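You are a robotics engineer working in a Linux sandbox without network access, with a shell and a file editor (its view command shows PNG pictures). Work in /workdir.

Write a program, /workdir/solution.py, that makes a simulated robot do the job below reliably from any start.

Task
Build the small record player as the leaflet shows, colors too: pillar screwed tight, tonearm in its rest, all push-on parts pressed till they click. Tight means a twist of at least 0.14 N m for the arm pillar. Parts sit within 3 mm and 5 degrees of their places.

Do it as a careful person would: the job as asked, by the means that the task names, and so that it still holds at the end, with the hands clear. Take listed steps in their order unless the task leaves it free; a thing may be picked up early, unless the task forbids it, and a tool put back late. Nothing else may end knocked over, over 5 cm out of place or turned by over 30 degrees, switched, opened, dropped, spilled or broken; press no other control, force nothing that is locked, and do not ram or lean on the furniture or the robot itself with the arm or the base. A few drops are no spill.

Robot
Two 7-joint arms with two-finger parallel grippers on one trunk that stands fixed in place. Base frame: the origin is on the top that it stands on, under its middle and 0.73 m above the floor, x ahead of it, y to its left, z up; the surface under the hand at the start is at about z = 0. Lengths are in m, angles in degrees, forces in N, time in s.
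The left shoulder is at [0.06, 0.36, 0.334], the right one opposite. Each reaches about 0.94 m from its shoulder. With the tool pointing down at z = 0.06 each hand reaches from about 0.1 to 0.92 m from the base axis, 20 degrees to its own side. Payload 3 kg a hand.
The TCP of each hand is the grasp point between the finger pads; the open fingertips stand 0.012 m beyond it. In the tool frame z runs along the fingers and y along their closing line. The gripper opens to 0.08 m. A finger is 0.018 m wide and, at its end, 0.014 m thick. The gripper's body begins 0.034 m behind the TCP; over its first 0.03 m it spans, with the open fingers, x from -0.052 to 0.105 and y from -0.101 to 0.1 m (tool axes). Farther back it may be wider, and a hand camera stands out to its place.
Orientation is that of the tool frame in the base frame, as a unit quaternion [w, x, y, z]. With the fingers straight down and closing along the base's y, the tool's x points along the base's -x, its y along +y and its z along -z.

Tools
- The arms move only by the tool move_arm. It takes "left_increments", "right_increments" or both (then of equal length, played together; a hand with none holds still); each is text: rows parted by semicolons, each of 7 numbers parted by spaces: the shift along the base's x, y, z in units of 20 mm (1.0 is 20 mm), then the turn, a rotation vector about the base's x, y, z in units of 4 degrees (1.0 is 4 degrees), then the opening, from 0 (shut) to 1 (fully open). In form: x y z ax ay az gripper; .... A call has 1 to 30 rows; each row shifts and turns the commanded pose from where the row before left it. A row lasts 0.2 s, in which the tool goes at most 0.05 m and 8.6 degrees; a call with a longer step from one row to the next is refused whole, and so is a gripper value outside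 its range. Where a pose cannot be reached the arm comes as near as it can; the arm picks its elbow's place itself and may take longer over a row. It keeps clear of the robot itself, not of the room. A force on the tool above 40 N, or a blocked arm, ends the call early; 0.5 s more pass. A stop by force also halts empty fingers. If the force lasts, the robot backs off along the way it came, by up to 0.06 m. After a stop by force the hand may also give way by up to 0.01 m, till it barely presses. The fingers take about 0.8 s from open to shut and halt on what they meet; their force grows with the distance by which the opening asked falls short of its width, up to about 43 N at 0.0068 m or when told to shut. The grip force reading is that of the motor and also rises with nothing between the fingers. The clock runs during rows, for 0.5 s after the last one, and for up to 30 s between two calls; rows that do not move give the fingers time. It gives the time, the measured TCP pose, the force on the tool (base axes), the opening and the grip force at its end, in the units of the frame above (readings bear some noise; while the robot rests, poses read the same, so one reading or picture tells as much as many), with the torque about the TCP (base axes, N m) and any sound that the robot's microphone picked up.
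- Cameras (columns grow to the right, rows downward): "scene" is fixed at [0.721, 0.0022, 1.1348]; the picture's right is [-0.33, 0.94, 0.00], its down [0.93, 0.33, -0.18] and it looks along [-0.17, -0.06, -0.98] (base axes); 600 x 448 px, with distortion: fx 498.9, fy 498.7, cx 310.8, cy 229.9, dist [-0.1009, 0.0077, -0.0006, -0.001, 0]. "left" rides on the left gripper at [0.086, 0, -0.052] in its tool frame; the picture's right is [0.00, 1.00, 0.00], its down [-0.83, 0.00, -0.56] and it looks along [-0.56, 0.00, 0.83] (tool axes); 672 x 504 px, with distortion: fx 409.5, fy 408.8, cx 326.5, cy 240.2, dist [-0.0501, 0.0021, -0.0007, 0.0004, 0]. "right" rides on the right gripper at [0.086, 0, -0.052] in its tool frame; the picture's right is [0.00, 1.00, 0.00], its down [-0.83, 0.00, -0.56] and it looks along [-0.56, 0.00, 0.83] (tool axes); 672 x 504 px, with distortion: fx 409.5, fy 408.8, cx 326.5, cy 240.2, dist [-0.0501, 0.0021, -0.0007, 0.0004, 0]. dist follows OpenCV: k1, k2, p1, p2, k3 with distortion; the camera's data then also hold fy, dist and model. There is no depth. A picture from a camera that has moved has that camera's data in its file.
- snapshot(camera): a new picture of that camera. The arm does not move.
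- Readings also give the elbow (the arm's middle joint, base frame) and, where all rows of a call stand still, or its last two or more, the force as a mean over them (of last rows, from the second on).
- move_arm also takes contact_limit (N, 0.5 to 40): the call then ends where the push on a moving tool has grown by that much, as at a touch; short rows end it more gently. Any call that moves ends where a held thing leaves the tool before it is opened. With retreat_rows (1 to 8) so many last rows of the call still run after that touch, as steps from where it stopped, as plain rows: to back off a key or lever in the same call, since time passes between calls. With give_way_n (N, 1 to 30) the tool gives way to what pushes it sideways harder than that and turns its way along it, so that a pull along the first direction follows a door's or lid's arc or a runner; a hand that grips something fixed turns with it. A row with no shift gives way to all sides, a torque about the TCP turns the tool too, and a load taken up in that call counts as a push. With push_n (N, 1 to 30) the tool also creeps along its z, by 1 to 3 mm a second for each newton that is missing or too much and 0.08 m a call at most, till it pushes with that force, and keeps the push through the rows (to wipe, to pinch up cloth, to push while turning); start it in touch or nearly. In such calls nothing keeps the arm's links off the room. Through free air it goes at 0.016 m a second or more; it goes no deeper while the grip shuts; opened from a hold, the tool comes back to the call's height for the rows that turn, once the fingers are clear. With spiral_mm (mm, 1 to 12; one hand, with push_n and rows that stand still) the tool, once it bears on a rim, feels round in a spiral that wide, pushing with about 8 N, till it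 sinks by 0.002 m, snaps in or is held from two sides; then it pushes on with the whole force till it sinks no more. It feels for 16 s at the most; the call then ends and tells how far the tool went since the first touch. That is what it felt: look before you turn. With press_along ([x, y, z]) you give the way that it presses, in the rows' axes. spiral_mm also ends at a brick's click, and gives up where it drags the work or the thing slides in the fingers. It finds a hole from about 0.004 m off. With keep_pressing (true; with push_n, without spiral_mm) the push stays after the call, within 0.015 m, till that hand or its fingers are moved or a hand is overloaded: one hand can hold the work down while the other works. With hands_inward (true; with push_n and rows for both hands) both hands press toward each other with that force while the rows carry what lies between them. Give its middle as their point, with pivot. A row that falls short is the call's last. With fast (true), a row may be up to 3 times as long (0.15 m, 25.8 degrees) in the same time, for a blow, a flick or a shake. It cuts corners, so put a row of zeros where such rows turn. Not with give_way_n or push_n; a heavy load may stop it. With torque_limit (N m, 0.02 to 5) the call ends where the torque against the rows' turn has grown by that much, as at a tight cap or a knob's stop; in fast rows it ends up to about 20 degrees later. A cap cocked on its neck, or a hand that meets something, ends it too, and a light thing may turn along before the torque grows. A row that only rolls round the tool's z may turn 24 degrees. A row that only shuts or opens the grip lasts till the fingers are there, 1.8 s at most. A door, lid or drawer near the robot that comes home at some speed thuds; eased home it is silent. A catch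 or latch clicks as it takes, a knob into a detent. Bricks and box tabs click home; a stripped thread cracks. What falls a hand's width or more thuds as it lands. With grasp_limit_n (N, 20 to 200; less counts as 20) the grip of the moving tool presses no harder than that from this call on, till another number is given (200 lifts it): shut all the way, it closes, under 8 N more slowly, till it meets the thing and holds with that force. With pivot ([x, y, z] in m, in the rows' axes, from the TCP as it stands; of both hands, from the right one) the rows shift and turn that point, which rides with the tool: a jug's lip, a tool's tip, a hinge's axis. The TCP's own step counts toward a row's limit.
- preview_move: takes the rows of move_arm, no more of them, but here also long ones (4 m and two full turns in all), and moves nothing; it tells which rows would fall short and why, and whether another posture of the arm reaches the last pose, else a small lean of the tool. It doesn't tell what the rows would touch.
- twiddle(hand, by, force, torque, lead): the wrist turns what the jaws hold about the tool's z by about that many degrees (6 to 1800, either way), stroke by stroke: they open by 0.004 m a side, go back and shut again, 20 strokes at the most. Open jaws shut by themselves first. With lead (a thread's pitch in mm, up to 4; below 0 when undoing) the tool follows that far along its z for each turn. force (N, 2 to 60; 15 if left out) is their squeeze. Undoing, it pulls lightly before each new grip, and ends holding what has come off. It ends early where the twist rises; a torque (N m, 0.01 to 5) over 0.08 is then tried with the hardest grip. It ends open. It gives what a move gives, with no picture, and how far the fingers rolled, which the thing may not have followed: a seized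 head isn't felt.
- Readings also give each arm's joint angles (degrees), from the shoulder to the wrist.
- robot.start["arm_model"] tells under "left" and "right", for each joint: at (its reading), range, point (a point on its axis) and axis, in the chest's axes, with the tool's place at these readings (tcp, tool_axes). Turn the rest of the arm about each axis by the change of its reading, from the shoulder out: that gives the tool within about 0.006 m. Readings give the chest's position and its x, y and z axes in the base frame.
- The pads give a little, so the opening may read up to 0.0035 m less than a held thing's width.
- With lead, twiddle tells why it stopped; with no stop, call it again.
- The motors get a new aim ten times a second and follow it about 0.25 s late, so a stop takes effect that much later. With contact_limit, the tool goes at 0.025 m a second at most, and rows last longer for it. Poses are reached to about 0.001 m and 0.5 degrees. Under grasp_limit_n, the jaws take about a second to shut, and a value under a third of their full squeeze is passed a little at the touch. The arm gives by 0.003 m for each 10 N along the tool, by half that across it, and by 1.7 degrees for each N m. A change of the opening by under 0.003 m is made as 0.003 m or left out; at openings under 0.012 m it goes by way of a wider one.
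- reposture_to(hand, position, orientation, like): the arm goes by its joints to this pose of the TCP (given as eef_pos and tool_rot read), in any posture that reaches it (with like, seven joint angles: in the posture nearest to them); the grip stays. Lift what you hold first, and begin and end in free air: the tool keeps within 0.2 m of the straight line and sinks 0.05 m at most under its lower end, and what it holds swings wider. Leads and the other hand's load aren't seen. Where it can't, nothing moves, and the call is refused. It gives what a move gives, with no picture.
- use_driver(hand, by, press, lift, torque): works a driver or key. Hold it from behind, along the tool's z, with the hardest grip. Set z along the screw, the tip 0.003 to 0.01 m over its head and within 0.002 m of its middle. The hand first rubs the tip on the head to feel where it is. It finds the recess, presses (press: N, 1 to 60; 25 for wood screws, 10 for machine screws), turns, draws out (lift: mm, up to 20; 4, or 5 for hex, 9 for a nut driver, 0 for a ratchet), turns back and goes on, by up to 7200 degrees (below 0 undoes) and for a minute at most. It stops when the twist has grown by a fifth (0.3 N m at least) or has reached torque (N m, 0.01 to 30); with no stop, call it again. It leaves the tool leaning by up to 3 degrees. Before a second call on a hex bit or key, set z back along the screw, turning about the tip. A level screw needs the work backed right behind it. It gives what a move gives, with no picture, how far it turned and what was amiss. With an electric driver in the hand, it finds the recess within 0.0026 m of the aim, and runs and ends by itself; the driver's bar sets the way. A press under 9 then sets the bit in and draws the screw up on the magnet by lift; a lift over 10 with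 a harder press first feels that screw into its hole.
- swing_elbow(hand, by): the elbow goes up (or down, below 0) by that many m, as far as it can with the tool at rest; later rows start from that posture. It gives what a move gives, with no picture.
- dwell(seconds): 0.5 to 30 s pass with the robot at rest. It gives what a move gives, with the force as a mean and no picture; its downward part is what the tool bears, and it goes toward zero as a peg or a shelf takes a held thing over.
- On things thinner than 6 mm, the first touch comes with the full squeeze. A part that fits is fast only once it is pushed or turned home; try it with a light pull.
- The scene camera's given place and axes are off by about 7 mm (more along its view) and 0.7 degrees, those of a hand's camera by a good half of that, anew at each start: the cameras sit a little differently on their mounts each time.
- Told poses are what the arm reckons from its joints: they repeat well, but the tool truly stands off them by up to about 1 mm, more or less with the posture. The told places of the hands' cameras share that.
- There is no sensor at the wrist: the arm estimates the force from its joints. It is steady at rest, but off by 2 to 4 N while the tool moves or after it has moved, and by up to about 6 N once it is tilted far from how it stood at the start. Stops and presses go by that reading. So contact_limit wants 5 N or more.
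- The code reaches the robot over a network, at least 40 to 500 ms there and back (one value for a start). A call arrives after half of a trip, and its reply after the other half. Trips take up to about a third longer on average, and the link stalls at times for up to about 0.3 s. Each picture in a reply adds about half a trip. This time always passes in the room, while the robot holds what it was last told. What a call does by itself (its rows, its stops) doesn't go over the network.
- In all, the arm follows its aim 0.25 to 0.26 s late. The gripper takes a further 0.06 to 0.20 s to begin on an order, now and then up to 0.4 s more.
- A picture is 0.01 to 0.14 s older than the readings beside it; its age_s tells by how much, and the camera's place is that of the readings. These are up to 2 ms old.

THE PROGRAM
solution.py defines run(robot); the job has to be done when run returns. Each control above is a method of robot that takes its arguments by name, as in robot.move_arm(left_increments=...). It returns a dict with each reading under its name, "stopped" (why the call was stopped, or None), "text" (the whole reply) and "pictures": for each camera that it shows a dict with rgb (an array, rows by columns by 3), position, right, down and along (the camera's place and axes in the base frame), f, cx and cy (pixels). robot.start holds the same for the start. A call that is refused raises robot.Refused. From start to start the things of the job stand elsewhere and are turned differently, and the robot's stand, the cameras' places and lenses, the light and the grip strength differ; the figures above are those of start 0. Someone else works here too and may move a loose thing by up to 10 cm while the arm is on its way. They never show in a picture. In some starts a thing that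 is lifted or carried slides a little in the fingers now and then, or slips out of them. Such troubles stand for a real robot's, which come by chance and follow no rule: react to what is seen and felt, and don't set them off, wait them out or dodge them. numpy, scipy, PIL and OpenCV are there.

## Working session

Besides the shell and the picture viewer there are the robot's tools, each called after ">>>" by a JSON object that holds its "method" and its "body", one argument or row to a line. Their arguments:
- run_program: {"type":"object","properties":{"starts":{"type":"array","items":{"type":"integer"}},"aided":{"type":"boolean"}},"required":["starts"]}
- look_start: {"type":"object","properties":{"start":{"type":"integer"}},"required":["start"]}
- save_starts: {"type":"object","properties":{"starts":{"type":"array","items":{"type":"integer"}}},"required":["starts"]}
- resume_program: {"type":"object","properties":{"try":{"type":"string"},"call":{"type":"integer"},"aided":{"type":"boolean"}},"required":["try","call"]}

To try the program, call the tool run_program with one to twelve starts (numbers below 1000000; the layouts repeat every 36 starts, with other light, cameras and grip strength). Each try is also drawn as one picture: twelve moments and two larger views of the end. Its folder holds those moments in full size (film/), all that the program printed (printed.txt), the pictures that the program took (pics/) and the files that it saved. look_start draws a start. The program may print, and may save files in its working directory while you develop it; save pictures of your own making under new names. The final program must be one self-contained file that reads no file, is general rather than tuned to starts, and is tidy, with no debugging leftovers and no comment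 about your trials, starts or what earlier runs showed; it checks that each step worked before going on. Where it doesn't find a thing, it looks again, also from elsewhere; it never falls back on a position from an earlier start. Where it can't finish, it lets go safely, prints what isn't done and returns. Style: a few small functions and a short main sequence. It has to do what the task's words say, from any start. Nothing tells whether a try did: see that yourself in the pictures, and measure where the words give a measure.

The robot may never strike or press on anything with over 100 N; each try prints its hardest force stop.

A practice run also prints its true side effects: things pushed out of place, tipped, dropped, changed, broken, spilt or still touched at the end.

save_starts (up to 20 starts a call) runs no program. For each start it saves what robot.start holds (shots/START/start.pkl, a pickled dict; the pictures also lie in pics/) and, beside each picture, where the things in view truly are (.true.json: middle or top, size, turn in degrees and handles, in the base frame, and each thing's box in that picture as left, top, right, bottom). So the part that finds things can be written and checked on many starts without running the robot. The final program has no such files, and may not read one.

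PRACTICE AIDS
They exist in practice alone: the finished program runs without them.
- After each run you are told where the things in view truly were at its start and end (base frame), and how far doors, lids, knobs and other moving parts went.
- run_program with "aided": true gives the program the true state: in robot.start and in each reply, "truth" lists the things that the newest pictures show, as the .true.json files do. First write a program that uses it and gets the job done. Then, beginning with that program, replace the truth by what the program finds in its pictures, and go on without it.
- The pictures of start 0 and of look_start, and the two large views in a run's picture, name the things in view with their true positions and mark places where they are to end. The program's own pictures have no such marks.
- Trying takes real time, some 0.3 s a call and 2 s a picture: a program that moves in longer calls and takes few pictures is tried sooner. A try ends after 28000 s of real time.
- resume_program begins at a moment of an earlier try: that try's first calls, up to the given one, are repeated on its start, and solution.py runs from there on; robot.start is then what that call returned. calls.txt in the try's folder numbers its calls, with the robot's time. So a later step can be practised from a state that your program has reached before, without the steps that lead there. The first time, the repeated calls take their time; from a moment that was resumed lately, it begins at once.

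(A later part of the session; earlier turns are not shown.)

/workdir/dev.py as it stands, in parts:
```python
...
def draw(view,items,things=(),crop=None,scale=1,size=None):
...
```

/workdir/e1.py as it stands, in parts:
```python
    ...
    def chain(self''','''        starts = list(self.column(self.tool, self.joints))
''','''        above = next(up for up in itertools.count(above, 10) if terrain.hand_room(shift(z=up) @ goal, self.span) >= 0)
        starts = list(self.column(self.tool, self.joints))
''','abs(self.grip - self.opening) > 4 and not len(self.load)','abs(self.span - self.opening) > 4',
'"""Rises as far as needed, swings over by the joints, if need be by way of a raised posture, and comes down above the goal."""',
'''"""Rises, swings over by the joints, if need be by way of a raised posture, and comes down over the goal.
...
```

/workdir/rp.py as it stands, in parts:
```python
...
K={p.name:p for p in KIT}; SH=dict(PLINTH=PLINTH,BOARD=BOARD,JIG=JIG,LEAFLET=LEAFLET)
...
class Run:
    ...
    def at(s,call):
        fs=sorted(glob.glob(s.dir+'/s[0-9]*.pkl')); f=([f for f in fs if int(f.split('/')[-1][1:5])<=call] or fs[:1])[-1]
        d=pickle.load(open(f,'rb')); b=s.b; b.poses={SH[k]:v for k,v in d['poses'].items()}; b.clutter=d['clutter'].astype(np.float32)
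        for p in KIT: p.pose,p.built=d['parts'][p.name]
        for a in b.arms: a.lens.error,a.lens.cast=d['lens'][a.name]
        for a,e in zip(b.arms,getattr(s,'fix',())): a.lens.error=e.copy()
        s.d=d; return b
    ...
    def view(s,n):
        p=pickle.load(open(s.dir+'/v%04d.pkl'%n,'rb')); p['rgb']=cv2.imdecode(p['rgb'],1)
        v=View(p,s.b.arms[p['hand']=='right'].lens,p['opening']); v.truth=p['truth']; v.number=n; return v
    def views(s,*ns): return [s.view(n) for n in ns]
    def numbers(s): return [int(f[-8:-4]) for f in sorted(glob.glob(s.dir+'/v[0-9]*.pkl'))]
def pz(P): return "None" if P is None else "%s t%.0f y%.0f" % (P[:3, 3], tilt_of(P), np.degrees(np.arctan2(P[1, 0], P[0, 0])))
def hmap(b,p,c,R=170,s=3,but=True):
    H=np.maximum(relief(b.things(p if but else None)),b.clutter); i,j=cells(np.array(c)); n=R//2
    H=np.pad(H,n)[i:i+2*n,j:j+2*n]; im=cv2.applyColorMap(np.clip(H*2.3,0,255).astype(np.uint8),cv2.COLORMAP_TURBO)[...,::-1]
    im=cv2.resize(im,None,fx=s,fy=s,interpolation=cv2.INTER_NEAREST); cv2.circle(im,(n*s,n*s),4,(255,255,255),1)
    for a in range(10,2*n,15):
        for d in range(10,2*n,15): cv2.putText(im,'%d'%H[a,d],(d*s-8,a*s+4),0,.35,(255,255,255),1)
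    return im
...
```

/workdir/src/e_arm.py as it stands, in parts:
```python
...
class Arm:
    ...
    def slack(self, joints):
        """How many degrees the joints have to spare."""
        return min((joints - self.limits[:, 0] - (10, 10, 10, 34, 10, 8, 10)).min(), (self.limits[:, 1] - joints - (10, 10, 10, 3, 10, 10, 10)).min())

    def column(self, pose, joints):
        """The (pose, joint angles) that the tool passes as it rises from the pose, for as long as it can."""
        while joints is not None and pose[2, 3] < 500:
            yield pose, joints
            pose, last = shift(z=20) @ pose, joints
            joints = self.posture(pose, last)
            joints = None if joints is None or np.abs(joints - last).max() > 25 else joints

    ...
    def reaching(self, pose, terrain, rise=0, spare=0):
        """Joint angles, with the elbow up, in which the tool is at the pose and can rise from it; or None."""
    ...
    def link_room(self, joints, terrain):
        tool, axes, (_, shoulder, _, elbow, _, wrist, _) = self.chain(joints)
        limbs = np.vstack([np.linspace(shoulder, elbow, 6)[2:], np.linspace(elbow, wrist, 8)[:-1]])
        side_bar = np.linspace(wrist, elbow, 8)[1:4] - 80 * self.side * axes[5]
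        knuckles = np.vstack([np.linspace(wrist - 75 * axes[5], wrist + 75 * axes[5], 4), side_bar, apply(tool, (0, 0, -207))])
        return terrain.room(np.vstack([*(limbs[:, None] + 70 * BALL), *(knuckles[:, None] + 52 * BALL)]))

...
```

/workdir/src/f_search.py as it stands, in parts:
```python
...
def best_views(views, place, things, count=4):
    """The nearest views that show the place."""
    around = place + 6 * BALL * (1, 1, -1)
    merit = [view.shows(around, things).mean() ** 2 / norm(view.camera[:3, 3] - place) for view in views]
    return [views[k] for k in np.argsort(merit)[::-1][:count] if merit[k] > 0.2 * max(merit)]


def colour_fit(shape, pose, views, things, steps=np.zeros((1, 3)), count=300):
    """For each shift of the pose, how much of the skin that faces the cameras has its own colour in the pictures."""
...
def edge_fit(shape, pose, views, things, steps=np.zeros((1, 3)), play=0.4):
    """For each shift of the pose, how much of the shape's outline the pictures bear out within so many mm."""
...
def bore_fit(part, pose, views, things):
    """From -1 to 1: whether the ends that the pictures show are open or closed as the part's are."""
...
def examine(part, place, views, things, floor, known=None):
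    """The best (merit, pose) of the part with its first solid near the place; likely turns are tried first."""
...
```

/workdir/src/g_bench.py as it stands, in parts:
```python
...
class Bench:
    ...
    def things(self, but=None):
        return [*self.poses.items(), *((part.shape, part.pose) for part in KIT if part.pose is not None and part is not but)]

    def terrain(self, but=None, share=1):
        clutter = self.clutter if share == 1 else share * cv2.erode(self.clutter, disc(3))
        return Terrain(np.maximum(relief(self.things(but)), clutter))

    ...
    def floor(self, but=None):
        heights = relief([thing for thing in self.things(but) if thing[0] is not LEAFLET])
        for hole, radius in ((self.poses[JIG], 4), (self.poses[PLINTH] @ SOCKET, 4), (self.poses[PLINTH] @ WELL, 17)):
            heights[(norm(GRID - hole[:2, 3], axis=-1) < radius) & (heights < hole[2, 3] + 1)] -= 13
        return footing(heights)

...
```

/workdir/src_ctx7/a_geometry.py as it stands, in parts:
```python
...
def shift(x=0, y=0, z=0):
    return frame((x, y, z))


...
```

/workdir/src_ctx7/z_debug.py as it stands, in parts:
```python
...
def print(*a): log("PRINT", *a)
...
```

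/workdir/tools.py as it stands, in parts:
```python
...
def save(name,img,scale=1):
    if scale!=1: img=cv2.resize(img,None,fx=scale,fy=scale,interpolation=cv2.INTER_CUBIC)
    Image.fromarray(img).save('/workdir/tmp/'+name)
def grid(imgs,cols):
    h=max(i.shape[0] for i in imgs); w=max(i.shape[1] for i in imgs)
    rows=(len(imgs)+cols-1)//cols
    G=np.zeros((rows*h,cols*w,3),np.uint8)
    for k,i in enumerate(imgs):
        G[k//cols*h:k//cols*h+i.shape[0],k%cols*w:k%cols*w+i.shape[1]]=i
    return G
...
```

```bash
cd /workdir && cat src/z_debug.py rp.py dev.py lg sm mk; W=170 ./lg 018_start219 speaker | grep -v "^ *#.*\(move\|repost\)" | head -120
```

```text
# ================================================================ dev only
import resource, pickle, time, traceback, functools
np.set_printoptions(suppress=True, precision=1, linewidth=200)
LOG = open("log.txt", "w"); T0 = time.time(); STATE = dict(pic=0, call=0, truth=[], bench=None)
_print = print
def log(*a): _print(*a, file=LOG, flush=True)
def print(*a): log("PRINT", *a)
def pz(P): return "None" if P is None else "%s t%.0f y%.0f" % (P[:3, 3], tilt_of(P), np.degrees(np.arctan2(P[1, 0], P[0, 0])))
def dz(P): return "%s%s" % (P[:3, 3], turn_of(P))
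ALIAS = {'platter': 'player platter', 'tonearm': 'kit tonearm', 'speaker': 'speaker unit', 'grille': 'speaker grille', 'orange knob': 'ribbed knob', 'white knob': 'ribbed knob'}
def vs_truth(part, pose):
    if pose is None: return ""
    c = apply(pose, part.shape.middle); L = [t for t in STATE["truth"] if t["name"] == ALIAS.get(part.name, part.name)]
    if not L: return ""
    t = min(L, key=lambda t: norm(np.array(t["centre"]) * 1000 - c))
    return "TRUE d%s t%s y%s" % (np.array(t["centre"]) * 1000 - c, t["tilt"], t["yaw"])
class Spy:
    def __init__(self, robot): self.robot, self.start, self.Refused = robot, robot.start, robot.Refused
    def __getattr__(self, name):
        def call(**kw):
            STATE["call"] += 1
            try: r = getattr(self.robot, name)(**kw)
            except Exception as e:
                log("   REFUSED", name, np.array(kw.get("position", 0)) * 1000, str(e)[:200]); raise
            if r.get("truth"): STATE["truth"] = r["truth"]["things"] if isinstance(r["truth"], dict) else r["truth"]
            if name == "snapshot":
                STATE["pic"] += 1; return r
            hand = kw.get("hand") or ("left" if "left_increments" in kw else "right")
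            if name == "reposture_to" and np.abs(np.array(r[hand + "_joint angles"]) - kw["like"]).max() > 20:
                log("   #%d POSTURE asked %s got %s" % (STATE["call"], np.array(kw["like"]), np.array(r[hand + "_joint angles"])))
            skip = ("time_s", "chest", "left_", "right_", "left joints", "right joints", "stops so far")
            extra = " / ".join(l[:230] for l in r["text"].split("\n") if l and not l.startswith(skip))
            opts = {k: v for k, v in kw.items() if k not in ("hand", "position", "orientation", "like") and not k.endswith("increments")}
            if opts or extra or r["stopped"] or r[hand + "_finger_force"] > 30 and not STATE.get("held"):
                log("   #%d %s %s %s p%s w%.1f F%s Tz%.2f %s" % (STATE["call"], hand[0], name[:4], opts or "", np.array(r[hand + "_eef_pos"]) * 1000, r[hand + "_gripper_width"] * 1000,
                    np.array(r[hand + "_wrist_force"]), r[hand + "_wrist_torque"][2], extra))
            STATE["held"] = r[hand + "_finger_force"] > 30
            return r
        return call
def snap(tag, **more):
    b = STATE["bench"]; names = {PLINTH: "PLINTH", BOARD: "BOARD", JIG: "JIG", LEAFLET: "LEAFLET"}
    pickle.dump(dict(more, poses={names[k]: v for k, v in b.poses.items()}, parts={p.name: (p.pose, p.built) for p in KIT}, clutter=b.clutter.astype(np.uint8),
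                     lens={a.name: (a.lens.error, a.lens.cast) for a in b.arms}, pic=STATE["pic"], truth=STATE["truth"]), open("s%04d_%s.pkl" % (STATE["call"], tag), "wb"))
def watch(owner, name, show):
    get, put = (owner.__getitem__, owner.__setitem__) if isinstance(owner, dict) else (functools.partial(getattr, owner), functools.partial(setattr, owner))
    f = get(name)
    def g(*a, **k):
        t = time.process_time(); r = f(*a, **k); m = show(r, *a, **k)
        if m: log("%s %s (%.0fs)" % (name, m, time.process_time() - t))
        return r
    put(name, g)
def _look(v, arm):
    v.number = STATE["call"]
    pickle.dump(dict(v.picture, rgb=cv2.imencode(".png", v.picture["rgb"])[1], opening=v.opening, hand=arm.name, truth=STATE["truth"]), open("v%04d.pkl" % STATE["call"], "wb"))
def _survey(r, b, *a):
    snap("survey"); return "#%d plinth %s missing %s weak %s" % (STATE["call"], pz(b.poses[PLINTH]), [p.name for p in KIT if p.pose is None],
                                                       ["%s %.2f" % (p.name, p.fit) for p in KIT if p.pose is not None and not p.built and p.fit < 0.9])
def _plan(p, b, part, *a, **k):
    snap("plan", part=part.name)
    if p is None: return "NONE"
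    a, e, ter = part.pose @ p.grasp.tool, p.goal @ p.grasp.tool, b.terrain(part)
    return "%s %s lean %.0f>%.0f room %d,%d worth %.1f grasp %s goal %s" % (p.arm.name, "FINAL" if p.host is PLINTH else "step", 180 - tilt_of(a), 180 - tilt_of(e),
        ter.hand_room(a, p.grasp.width + 7), ter.hand_room(e, p.grasp.width + 7), p.grasp.worth, p.grasp.tool[:3, 3], pz(p.goal))
G = globals()
watch(Bench, "__init__", lambda r, b, *a: STATE.update(bench=b))
watch(Arm, "look", _look)
watch(Bench, "survey", _survey)
watch(Bench, "first_survey", _survey)
watch(Bench, "fitted_plinth", lambda r, *a: "%.2f %s" % (r[0], pz(r[1])))
watch(Arm, "tour", lambda r, *a: str([v.number for v in r]))
watch(G, "locate", lambda r, b, p, *a: "fit %.2f %s %s" % (p.fit, pz(p.pose), vs_truth(p, p.pose)))
watch(G, "plan_for", _plan)
watch(G, "seen_in_hand", lambda r, p, h, v: "v%d change %s%s fit %.2f %s" % (v.number, (r - h)[:3, 3], turn_of(r @ inv(h)), merit(p, v.tool @ r, [v], ()), vs_truth(p, v.tool @ h)))
watch(G, "slide", lambda r, *a: "%.2f" % r)
watch(G, "seat_error", lambda r, b, p, *a: "fit %.2f %s %s" % (p.fit, dz(r), vs_truth(p, b.poses[PLINTH] @ p.seat)))
_refit, _build, _insert, _run, _merit = Bench.refit, build, insert, run, merit
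def refit(b, shape, views, *a, **k):
    old = b.poses[shape]; _refit(b, shape, views, *a, **k); log("refit", len(views), dz(inv(old) @ b.poses[shape]))
Bench.refit = refit
NEEDS = {"idler cap": ["idler wheel"], "record weight": ["platter"], "tonearm": ["arm pillar", "arm rest"], "counterweight": ["tonearm"], "pivot cap": ["tonearm"], "grille": ["speaker"]}
def build(b, part):
    if any(p.name in NEEDS.get(part.name, ()) and not p.built for p in KIT): return False
    log("==== %s #%d wall %.0f" % (part.name, STATE["call"], time.time() - T0))
    try: return _build(b, part)
    except Trouble as t: log("FAILED", t)
def insert(arm, part, tool, *a):
    log("insert to", tool[:3, 3]); r = _insert(arm, part, tool, *a); log("inserted: off", (arm.tool - tool)[:3, 3], "clicks", arm.clicks, part.clicked); return r
def run(robot):
    try: _run(Spy(robot))
    except Exception: log(traceback.format_exc()); _print("CRASH")
    log("END wall %.0f cpu %.0f calls %d rss %d" % (time.time() - T0, time.process_time(), STATE["call"], resource.getrusage(0).ru_maxrss / 1024))
    if not all(p.built for p in KIT): _print("not built:", [p.name for p in KIT if not p.built])
"""replay helpers for runs with the debug layer"""
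from dev import *
import pickle,glob,sys,time
np.set_printoptions(suppress=True,precision=2,linewidth=190)
K={p.name:p for p in KIT}; SH=dict(PLINTH=PLINTH,BOARD=BOARD,JIG=JIG,LEAFLET=LEAFLET)
class Rob:
    Refused=RuntimeError
class Run:
    def __init__(s,name):
        s.dir=glob.glob('/workdir/runs/%s*'%name)[0]; s.start=int(s.dir.split('start')[-1])
        r=Rob(); r.start=load(s.start%36); s.b=Bench(r); s.at(0)
    def at(s,call):
        fs=sorted(glob.glob(s.dir+'/s[0-9]*.pkl')); f=([f for f in fs if int(f.split('/')[-1][1:5])<=call] or fs[:1])[-1]
        d=pickle.load(open(f,'rb')); b=s.b; b.poses={SH[k]:v for k,v in d['poses'].items()}; b.clutter=d['clutter'].astype(np.float32)
        for p in KIT: p.pose,p.built=d['parts'][p.name]
        for a in b.arms: a.lens.error,a.lens.cast=d['lens'][a.name]
        for a,e in zip(b.arms,getattr(s,'fix',())): a.lens.error=e.copy()
        s.d=d; return b
    def recal(s):
        b=s.at(58); far=s.views(*[n for n in s.numbers() if n<=58]); P=b.poses[PLINTH]
        for w in ((3,2,1.5,1),(1.5,1)): P=refine(PLINTH,P,far,(),(10,10,.3,.01,.01,2),w,[a.lens for a in b.arms])
        s.fix=[a.lens.error.copy() for a in b.arms]
    def view(s,n):
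        p=pickle.load(open(s.dir+'/v%04d.pkl'%n,'rb')); p['rgb']=cv2.imdecode(p['rgb'],1)
        v=View(p,s.b.arms[p['hand']=='right'].lens,p['opening']); v.truth=p['truth']; v.number=n; return v
    def views(s,*ns): return [s.view(n) for n in ns]
    def numbers(s): return [int(f[-8:-4]) for f in sorted(glob.glob(s.dir+'/v[0-9]*.pkl'))]
def pz(P): return "None" if P is None else "%s t%.0f y%.0f" % (P[:3, 3], tilt_of(P), np.degrees(np.arctan2(P[1, 0], P[0, 0])))
def hmap(b,p,c,R=170,s=3,but=True):
    H=np.maximum(relief(b.things(p if but else None)),b.clutter); i,j=cells(np.array(c)); n=R//2
    H=np.pad(H,n)[i:i+2*n,j:j+2*n]; im=cv2.applyColorMap(np.clip(H*2.3,0,255).astype(np.uint8),cv2.COLORMAP_TURBO)[...,::-1]
    im=cv2.resize(im,None,fx=s,fy=s,interpolation=cv2.INTER_NEAREST); cv2.circle(im,(n*s,n*s),4,(255,255,255),1)
    for a in range(10,2*n,15):
        for d in range(10,2*n,15): cv2.putText(im,'%d'%H[a,d],(d*s-8,a*s+4),0,.35,(255,255,255),1)
    return im
def ortho(V,c,z,things=(),R=170,s=3):
    n=R//2; g=np.dstack(np.meshgrid(*[np.arange(2*n*s)*2/s-R]*2,indexing='ij'))+c[:2]; P=np.insert(g,2,z,axis=2)
    return [sample(v.picture['rgb'],v.project(P)) for v in V]
import glob
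exec(''.join(open(f).read() for f in sorted(glob.glob('/workdir/src/[a-y]_*.py'))))
from tools import pk, rep, save, grid, load, truth, ruled, warp, plinth as true_plinth
def draw(view,items,things=(),crop=None,scale=1,size=None):
    im=view.picture['rgb']; o=np.zeros(2)
    if crop is not None:
        c=view.project(np.array(crop[0],float)); r=int(crop[1]*view.picture['f']/norm(view.camera[:3,3]-crop[0]))
        o=np.round(c)-r; im=cv2.getRectSubPix(im,(2*r+1,2*r+1),tuple(np.round(c).astype(float))); scale=size/(2*r+1)
    im=cv2.resize(im,(size,size) if crop is not None else None,fx=scale,fy=scale,interpolation=cv2.INTER_CUBIC)
    im=(255*(im/255.)**0.75).astype(np.uint8)
    for shape,pose in items:
        for p in Outline(shape,pose,view,things).pixels:
            q=(p-o+0.5)*scale-0.5; cv2.circle(im,(int(q[0]*8),int(q[1]*8)),6,(255,0,255),-1,cv2.LINE_AA,3)
    return im
#!/bin/bash
# lg RUN_start [section regex]: condensed log
f=$(ls -d /workdir/runs/$1* | head -1)/log.txt
awk -v pat="$2" '/^====/{on=($0~pat)} (pat==""||on)' $f | grep -v -E "^tour|POSTURE|^fitted_pl" | sed -E 's/; the commanded pose.*//; s/ \((left|right) hand\)//; s/the force on the tool changed by as much as was asked/CONTACT/; s/the (left|right) tool went since the first touch/went/; s/, .press_along.: \[0, 0, -1\]//; s/contact_limit/cl/; s/ +/ /g; s/\[ /[/g; s/ \]/]/g; s/ \([0-9]s\)//; s/stopped in row/row/' | cut -c1-${W:-260}
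#!/bin/bash
for d in runs/$1_start*; do echo $d $(tail -1 $d/log.txt); grep -h -E "PRINT|FAILED|REFUSED|passed its|leant" $d/log.txt | sed -E 's/.*(passed its limit at [0-9]+ N).*/\1/; s/did not get where it was sent.*held thing left.*/lost it/' | cut -c1-110 | sort | uniq -c; done
#!/bin/bash
cd /workdir
if [ "$1" = final ]; then cat src/[a-y]_*.py > solution.py; else cat src/[a-z]_*.py $1 > solution.py; fi
python -m pyflakes solution.py 2>/dev/null | head; python -c "import ast;ast.parse(open('solution.py').read())" && wc -l solution.py
==== speaker #585 wall 1476
locate fit 1.25 [501.6 408.6 4.1] t19 y48 TRUE d[0.6 0.3 1.8] t21 y173.0
plan_for left FINAL lean 19>0 room 22,6 worth 4.5 grasp [0. 0. 27.9] goal [474.8 123.8 31.6] t0 y60
seen_in_hand v600 change [-2.3 0.2 -0.8][-0.8 -1.9 0.] fit 1.42 TRUE d[0. 0.7 1.8] t21 y173.0
 #602 l repo p[513.8 286.9 82.5] w0.0 F[0.5 -2.3 0.3] Tz0.11 stopped: the held thing left the tool
PRINT Trying again: the left arm did not get where it was sent: stopped: the held thing left the tool
survey #645 plinth [514.3 -1.2 45.6] t0 y-0 missing [] weak ['speaker 0.87'] (22s)
PRINT Trying again: the speaker is not where it was
PRINT Trying again: the speaker is not where it was
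survey #703 plinth [514.3 -1.2 45.6] t0 y-0 missing [] weak ['speaker 0.90'] (21s)
locate fit 0.88 [566.1 -68.1 86.8] t62 y-1 TRUE d[-133.3 403.4 -70.8] t180 y23.0
plan_for right step lean 45>18 room 22,22 worth 5.6 grasp [2.9 0.9 30.] goal [495.8 -300.4 10.] t0 y163
PRINT Trying again: the fingers did not get the speaker
locate fit 0.85 [566. -64.5 87.4] t62 y1 TRUE d[-133.3 399.4 -71.4] t180 y23.0
plan_for right step lean 37>30 room 22,22 worth 5.4 grasp [-1.3 0.7 29.8] goal [545.8 -350.5 10.] t0 y-94
PRINT Trying again: the fingers did not get the speaker
locate fit 0.85 [566. -62.6 87.6] t62 y1 TRUE d[-133.3 397.3 -71.6] t180 y23.0
plan_for right step lean 37>30 room 22,22 worth 5.4 grasp [-1.3 0.7 29.8] goal [645.8 -300.6 10.] t0 y-94
PRINT Trying again: the fingers did not get the speaker
survey #795 plinth [514.2 -1.2 45.6] t0 y-0 missing [] weak ['speaker 0.88'] (26s)
PRINT Trying again: the speaker is not where it was
survey #843 plinth [514.3 -1.3 45.6] t0 y-0 missing [] weak ['speaker 0.89'] (24s)
PRINT Trying again: the speaker is not where it was
survey #891 plinth [514.3 -1.3 45.6] t0 y-0 missing [] weak [] (25s)
locate fit 0.76 [538.4 -93.1 87.6] t62 y-52 TRUE d[-101.4 436.9 -71.6] t180 y23.0
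plan_for right step lean 14>48 room 22,12 worth 6.6 grasp [-2.2 0. 29.2] goal [545.8 -350.5 10.] t0 y-150
PRINT Trying again: the fingers did not get the speaker
locate fit 0.78 [540. -91.8 88.1] t62 y-50 TRUE d[-103.2 435.5 -72.1] t180 y23.0
plan_for right step lean 27>36 room 22,22 worth 6.5 grasp [0.2 -0. 29.6] goal [495.8 -300.4 10.] t0 y128
PRINT Trying again: the fingers did not get the speaker
locate fit 0.77 [539.6 -92.4 88.3] t62 y-51 TRUE d[-102.6 436.2 -72.3] t180 y23.0
plan_for right step lean 32>30 room 22,22 worth 6.0 grasp [0.5 -0. 29.8] goal [495.9 -250.4 10.] t0 y60
PRINT Trying again: the fingers did not get the speaker
survey #983 plinth [514.2 -1.4 45.7] t0 y-0 missing [] weak ['speaker 0.89'] (27s)
PRINT Trying again: the speaker is not where it was
survey #1031 plinth [514.3 -1.4 45.7] t0 y-0 missing [] weak [] (24s)
locate fit 0.70 [389.9 -481.5 16.3] t62 y86 TRUE d[53.2 805.3 -0.3] t180 y23.0
plan_for NONE (12s)
PRINT Trying again: there is no way to take the speaker
PRINT Trying again: the speaker is not where it was
survey #1087 plinth [514.2 -1.2 45.7] t0 y-0 missing [] weak ['speaker 0.89'] (24s)
PRINT Trying again: the speaker is not where it was
survey #1135 plinth [514.3 -1.4 45.7] t0 y-0 missing [] weak ['speaker 0.89'] (25s)
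locate fit 0.69 [393.9 -482.9 14.9] t62 y86 TRUE d[49.2 806.6 1.1] t180 y23.0
plan_for NONE (12s)
PRINT Trying again: there is no way to take the speaker
FAILED the speaker could not be built in
```

```bash
cd /workdir && export OMP_NUM_THREADS=1 OPENBLAS_NUM_THREADS=1; rm -f tmp/*.png; grep -n -E "^tour|^survey" runs/018_start219/log.txt | sed -n 28,50p | cut -c1-140; cat > t1.py <<'E'
from rp import *
r=Run('018_start219'); b=r.at(645); p=K['speaker']; print(pz(p.pose))
ns=[n for n in r.numbers() if 645<n<=660]; print(ns)
V=r.views(*ns[:4])
t=[t for t in V[0].truth if t['name']=='speaker unit']; print(t)
c=np.array(t[0]['centre'])*1000 if t else p.centre
save('a.png',grid([draw(v,[],(),crop=(c,70),size=400) for v in V]+[draw(v,[(p.shape,p.pose)],(),crop=(c,70),size=400) for v in V],4))
E
python t1.py
```

```text
190:tour [479, 482, 486, 488] (0s)
198:tour [506, 508, 510, 512] (0s)
209:tour [530, 532, 534, 536] (0s)
213:tour [538, 540, 542, 544] (0s)
226:tour [564, 566, 568, 570] (0s)
231:tour [579, 581, 583, 585] (0s)
235:tour [587, 589, 591, 593] (0s)
243:tour [613, 615, 617, 619] (0s)
244:tour [621, 623, 625, 627] (0s)
245:tour [631, 633, 635, 637] (0s)
246:tour [639, 641, 643, 645] (0s)
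249:survey #645 plinth [514.3  -1.2  45.6] t0 y-0 missing [] weak ['speaker 0.87'] (22s)
250:tour [648, 650, 652, 654] (0s)
252:tour [656, 658, 660, 662] (0s)
254:tour [671, 673, 675, 677] (0s)
255:tour [679, 681, 683, 685] (0s)
256:tour [689, 691, 693, 695] (0s)
257:tour [697, 699, 701, 703] (0s)
260:survey #703 plinth [514.3  -1.2  45.6] t0 y-0 missing [] weak ['speaker 0.90'] (21s)
261:tour [707, 709, 711, 713] (0s)
266:tour [724, 726, 728, 730] (0s)
271:tour [741, 743, 745, 747] (0s)
276:tour [763, 765, 767, 769] (0s)
[ 413.93 -446.45   14.97] t62 y-92
[648, 650, 652, 654, 656, 658, 660]
[{'name': 'speaker unit', 'centre': [0.444, 0.335, 0.022], 'size': [0.05, 0.05, 0.026], 'yaw': 23.0, 'tilt': 180, 'foot_top_z': [0.009, 0.035]}]
```

View /workdir/tmp/a.png

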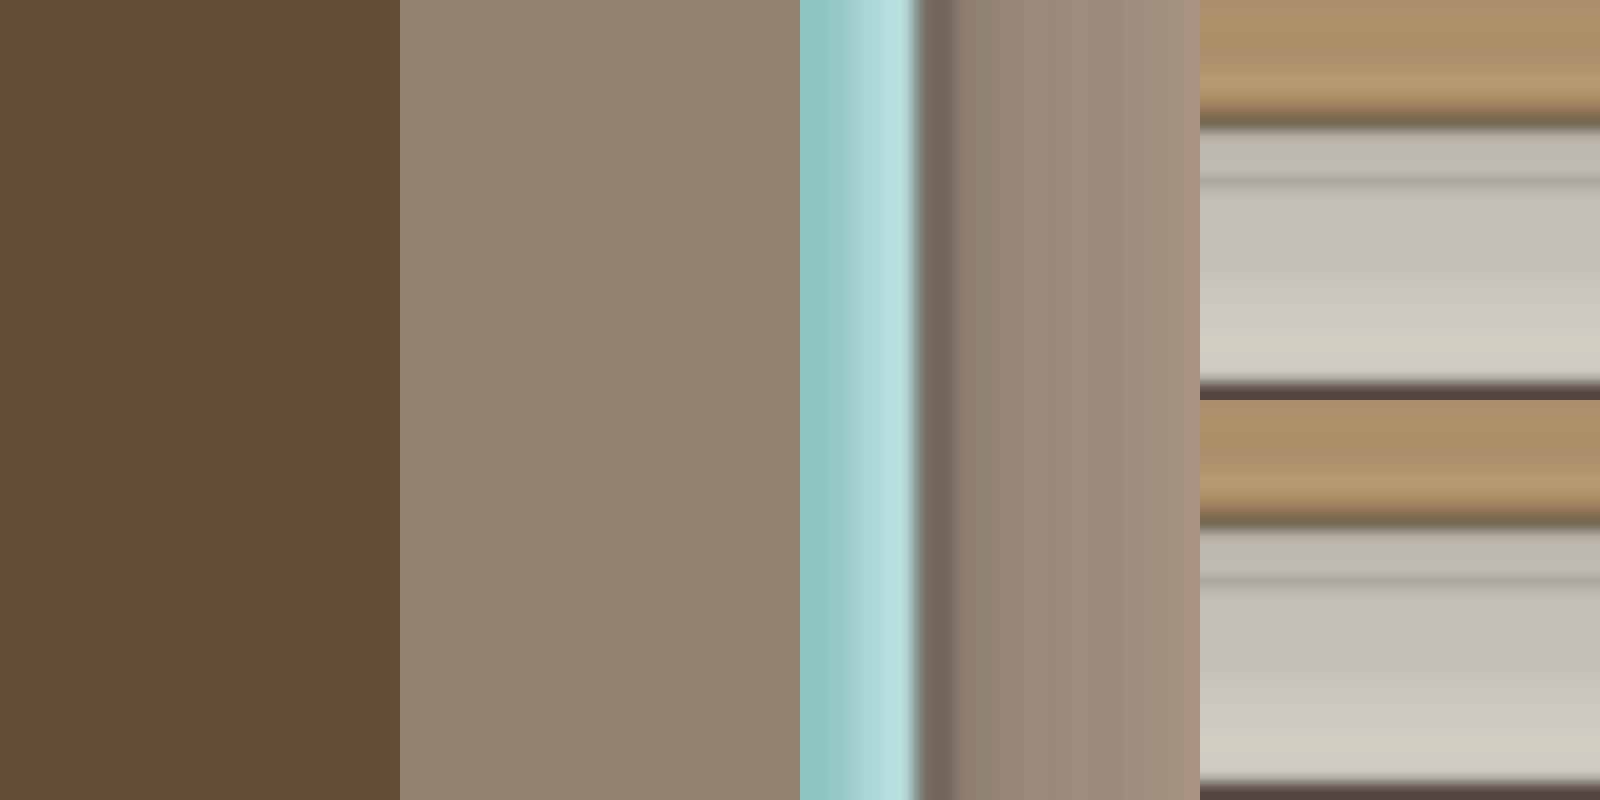

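```bash
cd /workdir && export OMP_NUM_THREADS=1 OPENBLAS_NUM_THREADS=1; rm -f tmp/*.png; cat > t1.py <<'E'
from rp import *
r=Run('018_start219'); b=r.at(645); p=K['speaker']
for n in (645,703,795,843,891,983,1031,1087,1135):
    r.at(n); print(n,pz(p.pose))
b=r.at(645); p.pose=None
ns=[n for n in r.numbers() if 603<n<=645]; print(ns)
V=r.views(*ns)
c=np.array([444,335,22.])
th=b.things(); fl=b.floor()
f,P=examine(p,c,V,th,fl); print(f,pz(P))
B=best_views(V,c,th)
print(edge_fit(p.shape,P,B,th),colour_fit(p.shape,P,B,th),bore_fit(p,P,B,th))
save('a.png',grid([draw(v,[],(),crop=(c,70),size=400) for v in B]+[draw(v,[(p.shape,P)],(),crop=(c,70),size=400) for v in B],4))
E
python t1.py
```

```text
645 [ 413.93 -446.45   14.97] t62 y-92
703 [559.99 -73.77  88.72] t62 y-5
795 [ 413.94 -444.98   16.14] t62 y-100
843 [ 414.15 -446.21   15.1 ] t62 y-93
891 [531.74 -95.63  87.72] t62 y-49
983 [ 414.57 -446.85   14.92] t62 y-87
1031 [ 398.86 -448.37   15.36] t62 y-98
1087 [ 413.37 -445.98   15.17] t62 y-93
1135 [ 412.36 -448.36   15.54] t62 y-89
[609, 610, 613, 615, 617, 619, 621, 623, 625, 627, 631, 633, 635, 637, 639, 641, 643, 645]
0.7259405570573348 [444.23 334.66  35.59] t180 y-178
[0.77] [0.] 0.0
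```

View /workdir/tmp/a.png

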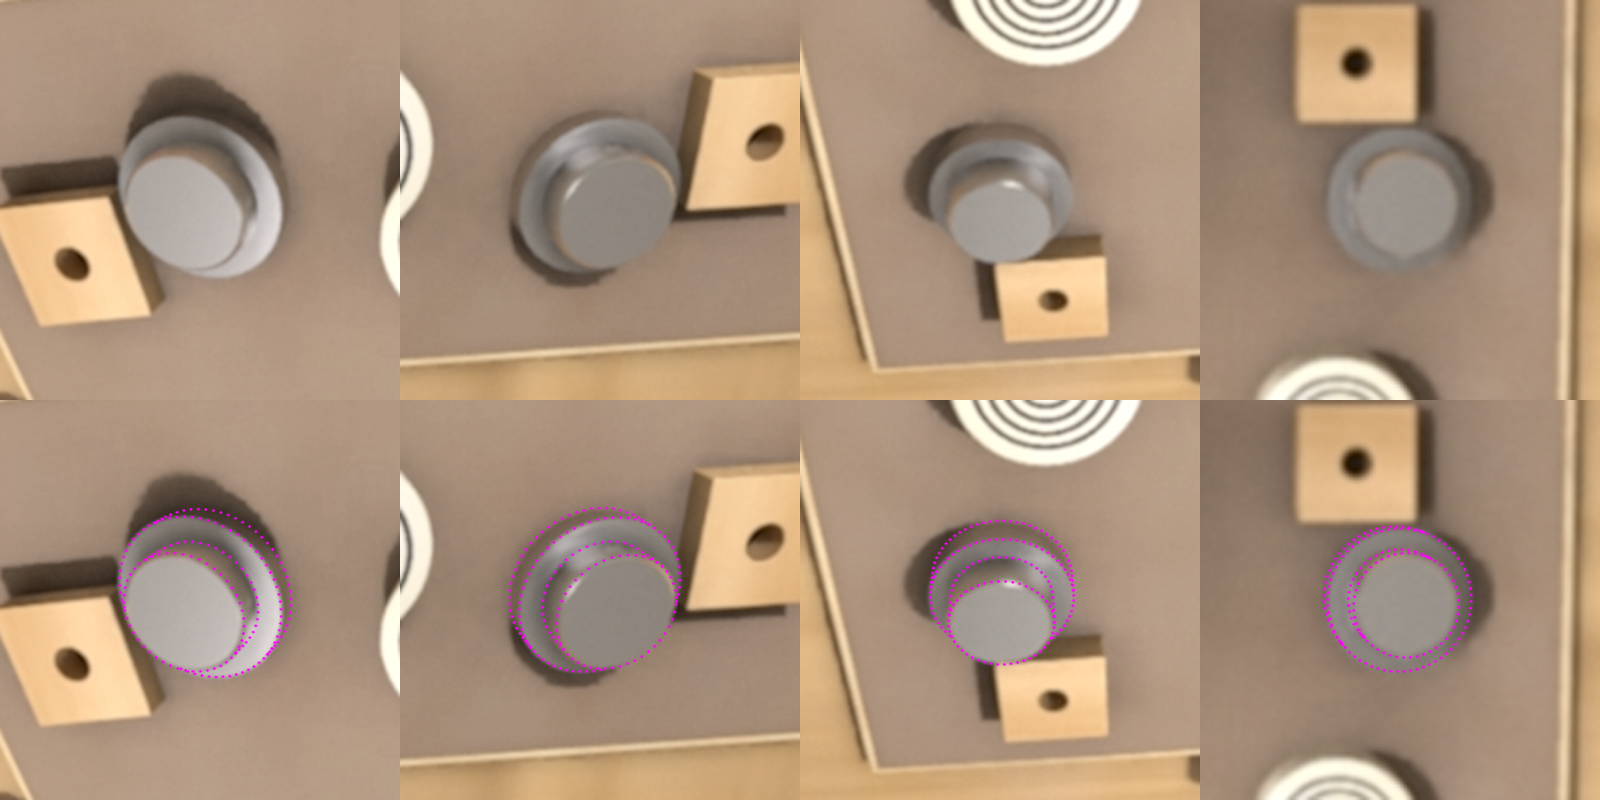

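```bash
cd /workdir && for d in runs/01[3-8]_start*; do awk -v d=$d '/^====/{p=$2" "$3} /held thing left/&&/#/{w=1; s=$0; sub(/ w.*/,"",s); sub(/.* p\[/,"[",s); next} w&&/^locate/{x=$0; sub(/.*TRUE/,"",x); print substr(d,6),p,s,$3,$(NF-7),x; w=0}' $d/log.txt; done | cut -c1-150; W=200 ./lg 018_start215 grille
```

```text
014_start82 motor pulley [474.3 -50.1  97. ] 0.80 y-130  d[-188.9  191.    15.5] t90 y68.0 (2s)
015_start118 counterweight #478 [553.  205.2 114.2] 1.35 y1  d[-0.2  0.2  0.4] t0 y-119.0 (0s)
015_start121 idler wheel [ 655.9 -303.2  144. ] 1.46 y10  d[0.  0.5 0.6] t0 y169.0 (1s)
016_start151 motor pulley [ 471.4 -100.6  100. ] 1.25 TRUE  d[ 0.5 -0.4  0.5] t0 y31.0 (1s)
016_start156 motor pulley [ 709.4 -395.3  124.2] 1.23 y-24  d[-0.6 -0.9  0.2] t90 y-120.0 (2s)
016_start173 orange knob [390.3 164.3  99.1] 1.46 y-11  d[0.2 0.2 0.6] t0 y44.0 (0s)
017_start199 platter #269 [ 491.3 -202.5  172. ] 1.55 TRUE  d[ 0.3 -1.3  0.4] t13 y90.0 (1s)
017_start200 counterweight #469 [493.  200.3 110.7] 1.35 TRUE  d[ 0.8  0.1 -0.3] t0 y-171.0 (1s)
017_start202 white knob [644.9  84.2 126.7] 1.43 d[  d[ 0.3 -0.   1. ] t0 y69.0 (0s)
017_start203 platter #247 [ 490.6 -196.3  165.5] 1.53 y-9  d[-1.1 -1.1  0.4] t0 y91.0 (1s)
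018_start211 motor pulley [ 622.8 -285.2  127.8] 1.25 TRUE  d[-0.3 -0.2  0. ] t90 y176.0 (1s)
018_start211 arm pillar [695.1 200.2  96.7] 1.08 d[  d[ 1.1  0.5 -1. ] t0 y68.0 (2s)
018_start219 speaker #585 [513.8 286.9  82.5] 0.88 y-1  d[-133.3  403.4  -70.8] t180 y23.0 (3s)
018_start248 motor pulley [ 556.2 -351.8  113. ] 1.27 y82  d[-0.4 -0.6 -0.1] t90 y162.0 (1s)
==== grille #703 wall 1864
locate fit 1.20 [381.5 390.5 9.5] t0 y12 TRUE d[0.5 -0.5 -0.5] t0 y-48.0
plan_for left step lean 12>12 room 22,22 worth 6.9 grasp [2.6 4.7 17.8] goal [495.8 350.7 9.2] t0 y-2
 #716 l move p[383. 395.7 61.5] w73.1 F[-0.4 0.2 0.8] Tz-0.05 the left upper arm leant on something, up to 8 N
 #718 l move {'cl': 9} p[382.8 395.6 27.9] w73.1 F[-0.8 0. 0.5] Tz0.06 
 #719 l move p[382.9 395.4 27.9] w56.9 F[-0.7 -0.1 0.9] Tz-0.05 
seen_in_hand v720 change [-0.1 0. 0.4][-0.1 0.9 0.] fit 1.25 TRUE d[0.6 -1. -0.6] t0 y-48.0
 #721 l move p[382.6 395.6 447.6] w56.9 F[-0.7 -0.9 1.4] Tz-0.23 the left upper arm leant on something, up to 5 N
seen_in_hand v725 change [0.1 0. 0.5][0. 1. -0.] fit 1.16 TRUE d[0.2 -1.1 0.5] t0 y-62.0
slide 0.43
 #727 l move {'cl': 7} p[498.8 355.3 28.2] w56.9 F[-0.2 0.6 1.1] Tz0.01 
locate fit 1.34 [495.8 351.1 8.4] t0 y2 TRUE d[0.2 -0.1 0.6] t0 y-62.0
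plan_for left FINAL lean 0>0 room 22,4 worth 6.0 grasp [0. 0. 16.9] goal [474.4 125.8 44.8] t0 y0
 #743 l move {'cl': 9} p[495.6 350.9 25.9] w73.1 F[-0.1 -0.3 0.6] Tz0.13 
 #744 l move p[495.6 350.9 25.9] w56.0 F[-0.1 -0.2 0.7] Tz0.13 
seen_in_hand v745 change [-0.1 -0. 0.1][0.1 1. -0.] fit 1.14 TRUE d[0.5 -0.7 0.7] t0 y-62.0
seen_in_hand v749 change [0.3 0. -0.2][-0.1 0.2 0.] fit 1.25 TRUE d[0.7 -1.4 0.9] t0 y-64.0
slide 0.07
refit 1 [-0. 0.5 -0.][0. 0. 0.1]
insert to [474.2 126. 62.3]
 #751 l move {'cl': 7} p[474.5 126.1 63.1] w56.0 F[-1. -0.6 1.2] Tz0.13 
 #752 l move {'cl': 16} p[475.2 125.5 63.1] w56.0 F[-2.9 1.3 4.4] Tz0.10 row 10: CONTACT
inserted: off [1. -0.5 0.8] clicks 0 False
refit 4 [0.3 -0.2 0.][-0. 0. -0.1]
seat_error fit 1.16 [-0.3 0.1 0.8][0.1 0.1 1.7] TRUE d[0.4 -1. 1.2] t0 y-64.0
 #767 l move {'cl': 7} p[474.5 126.5 76.5] w0.0 F[-0.6 -0.2 0.4] Tz0.01 
 #768 l move {'cl': 16} p[475.2 125.7 76.3] w0.0 F[-0.1 0.4 1.9] Tz-0.01 row 10: CONTACT
 #769 l move {'cl': 26} p[475.1 125.9 74.9] w0.0 F[-0.6 0.3 2.3] Tz0.09 heard: snap / row 15: CONTACT
refit 4 [0.1 -0. 0.][-0. 0. -0.]
seat_error fit 1.13 [-0.2 -0.1 -0.3][0.1 0.1 2.3] TRUE d[0.3 -1. 0.2] t0 y-64.0
END wall 2049 cpu 122 calls 781 rss 356
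```

```bash
cd /workdir && ls runs/018_start215 | grep -v "^[vs][0-9]"; ls runs/018_start215/film | head -20; grep -n -E "^ *7(1[2-9]|2[0-6])\b" runs/018_start215/calls.txt | cut -c1-420; grep -n POSTURE runs/018_start215/log.txt | tail -5
```

```text
calls.txt
film
film.png
log.txt
pics
printed.txt
solution.py
00_0s.png
01_44s.png
02_126s.png
03_212s.png
04_305s.png
05_424s.png
06_586s.png
07_806s.png
08_1087s.png
09_1342s.png
10_1568s.png
11_1794s.png
712:712 1634.1 s move_arm
713:713 1637.1 s reposture_to
714:714 1639.3 s reposture_to
715:715 1641.5 s reposture_to
716:716 1646.9 s move_arm
717:717 1647.3 s snapshot
718:718 1650.6 s move_arm
719:719 1652.7 s move_arm
720:720 1653.1 s snapshot
721:721 1658.7 s move_arm
722:722 1661.8 s reposture_to
723:723 1665.2 s reposture_to
724:724 1670.5 s move_arm
725:725 1671.0 s snapshot
726:726 1672.5 s move_arm
```

```bash
cd /workdir && export OMP_NUM_THREADS=1 OPENBLAS_NUM_THREADS=1; rm -f tmp/*.png; cat > t1.py <<'E'
from rp import *
r=Run('018_start215'); b=r.at(712); p=K['grille']; arm=b.arms[0]
print(arm.limits); print(arm.anchors, arm.axes)
v=r.view(717); T=v.tool; ter=b.terrain()
goal=shift(z=-35)@T
j=arm.reaching(goal,ter,35)
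for P,q in arm.column(goal,j):
    tool,axes,an=arm.chain(q); print(int(P[2,3]),q,'elbow',an[3],'wrist',an[5],'slack %.0f'%arm.slack(q),arm.link_room(q,ter))
print({k:pz(v) for k,v in zip(['pl','leaf','board','jig'],b.poses.values())})
save('a.png',grid([cv2.imread(r.dir+'/film/10_1568s.png')[...,::-1],hmap(b,p,(250,400),R=250,s=2)],2))
E
python t1.py
```

```text
[[-164.  164.]
 [ -99.   99.]
 [-164.  164.]
 [   6.  174.]
 [-164.  164.]
 [ -33.  179.]
 [-209.  119.]]
[[ 59.7 359.8 334.1]
 [ 59.7 359.8 334.1]
 [ 10.7 351.1 646.2]
 [ 91.3 362.5 659.2]
 [432.5 412.3 471. ]
 [432.5 412.3 471. ]
 [519.4 425.1 363.9]] [[ 0.    0.   -1.  ]
 [-0.18  0.98  0.  ]
 [ 0.16  0.03 -0.99]
 [-0.14  0.99  0.01]
 [-0.75 -0.11  0.65]
 [-0.15  0.99  0.  ]
 [ 0.    0.    1.  ]]
26 [ 34.64  20.51 -23.42 165.98  33.26  -7.11  53.17] elbow [227.74 283.49 603.61] wrist [287.69 325.73 217.68] slack 5 24
46 [ 50.34  17.56 -37.56 166.93  38.12  -2.18  49.68] elbow [199.02 270.48 615.72] wrist [289.79 320.76 236.84] slack 4 24
66 [ 71.13  16.45 -57.75 168.06  39.06   3.04  49.17] elbow [168.29 257.68 624.75] wrist [290.18 320.04 256.55] slack 3 24
86 [ 92.6   20.12 -76.94 168.01  47.37  10.36  43.26] elbow [134.2  230.03 624.45] wrist [294.48 312.06 275.32] slack 3 24
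106 [105.96  29.2  -87.97 167.42  56.91  20.68  36.7 ] elbow [ 95.82 186.41 608.55] wrist [300.1  303.77 294.21] slack 4 24
126 [112.59  39.24 -93.87 167.15  61.67  31.25  33.44] elbow [ 60.49 147.54 582.37] wrist [303.21 299.92 313.7 ] slack 4 24
146 [116.08  48.12 -97.96 166.95  63.34  40.59  31.89] elbow [ 32.92 119.36 553.57] wrist [304.76 298.16 333.45] slack 4 24
166 [ 117.8    55.96 -101.24  166.57   63.69   48.94   30.78] elbow [ 13.27  98.32 524.28] wrist [305.91 296.91 353.28] slack 4 24
186 [ 118.32   62.84 -104.16  165.94   63.31   56.4    29.73] elbow [  1.03  82.41 496.3 ] wrist [307.02 295.76 373.13] slack 5 24
206 [ 117.96   68.79 -106.96  165.03   62.49   63.07   28.63] elbow [ -4.72  70.22 470.8 ] wrist [308.21 294.56 392.96] slack 6 24
226 [ 117.1    73.46 -109.84  163.89   61.11   68.66   27.62] elbow [ -5.63  61.83 450.88] wrist [309.33 293.49 412.8 ] slack 7 24
246 [ 115.76   77.29 -112.71  162.51   59.55   73.61   26.55] elbow [ -2.74  55.35 434.63] wrist [310.53 292.37 432.66] slack 8 24
266 [ 114.11   80.29 -115.59  160.91   57.85   77.93   25.47] elbow [  2.79  50.53 422.45] wrist [311.75 291.27 452.52] slack 9 24
286 [ 112.59   81.96 -118.57  159.17   55.71   81.19   24.71] elbow [  8.47  48.11 417.27] wrist [312.64 290.51 472.41] slack 7 24
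306 [ 111.     83.04 -121.45  157.26   53.57   84.05   24.  ] elbow [ 14.84  46.55 415.07] wrist [313.46 289.81 492.33] slack 6 24
326 [ 109.41   83.57 -124.21  155.18   51.45   86.56   23.37] elbow [ 21.42  45.8  415.53] wrist [314.21 289.19 512.25] slack 5 24
346 [ 107.87   83.62 -126.82  152.97   49.38   88.79   22.83] elbow [ 27.85  45.81 418.29] wrist [314.84 288.67 532.2 ] slack 5 24
366 [ 106.42   83.27 -129.27  150.61   47.36   90.78   22.4 ] elbow [ 33.95  46.53 422.93] wrist [315.35 288.26 552.15] slack 6 24
386 [ 105.08   82.58 -131.56  148.14   45.41   92.6    22.07] elbow [ 39.61  47.93 429.09] wrist [315.74 287.95 572.11] slack 6 24
406 [ 103.85   81.62 -133.67  145.53   43.55   94.3    21.85] elbow [ 44.8   49.97 436.44] wrist [316.02 287.73 592.09] slack 7 24
426 [ 102.72   80.43 -135.62  142.81   41.78   95.9    21.71] elbow [ 49.54  52.64 444.73] wrist [316.18 287.61 612.07] slack 9 24
446 [ 101.69   79.04 -137.4   139.98   40.11   97.45   21.66] elbow [ 53.85  55.91 453.73] wrist [316.24 287.56 632.07] slack 10 24
466 [ 100.76   77.49 -139.01  137.02   38.53   98.96   21.7 ] elbow [ 57.78  59.8  463.28] wrist [316.2  287.59 652.07] slack 12 24
486 [  99.91   75.8  -140.48  133.94   37.04  100.46   21.8 ] elbow [ 61.38  64.29 473.24] wrist [316.07 287.69 672.09] slack 13 24
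{'pl': '[514.69   0.85  44.69] t0 y0', 'leaf': '[290.  94.   0.] t0 y6', 'board': '[515.93   0.63  44.7 ] t0 y0', 'jig': '[396.   318.48  23.06] t0 y0'}
```

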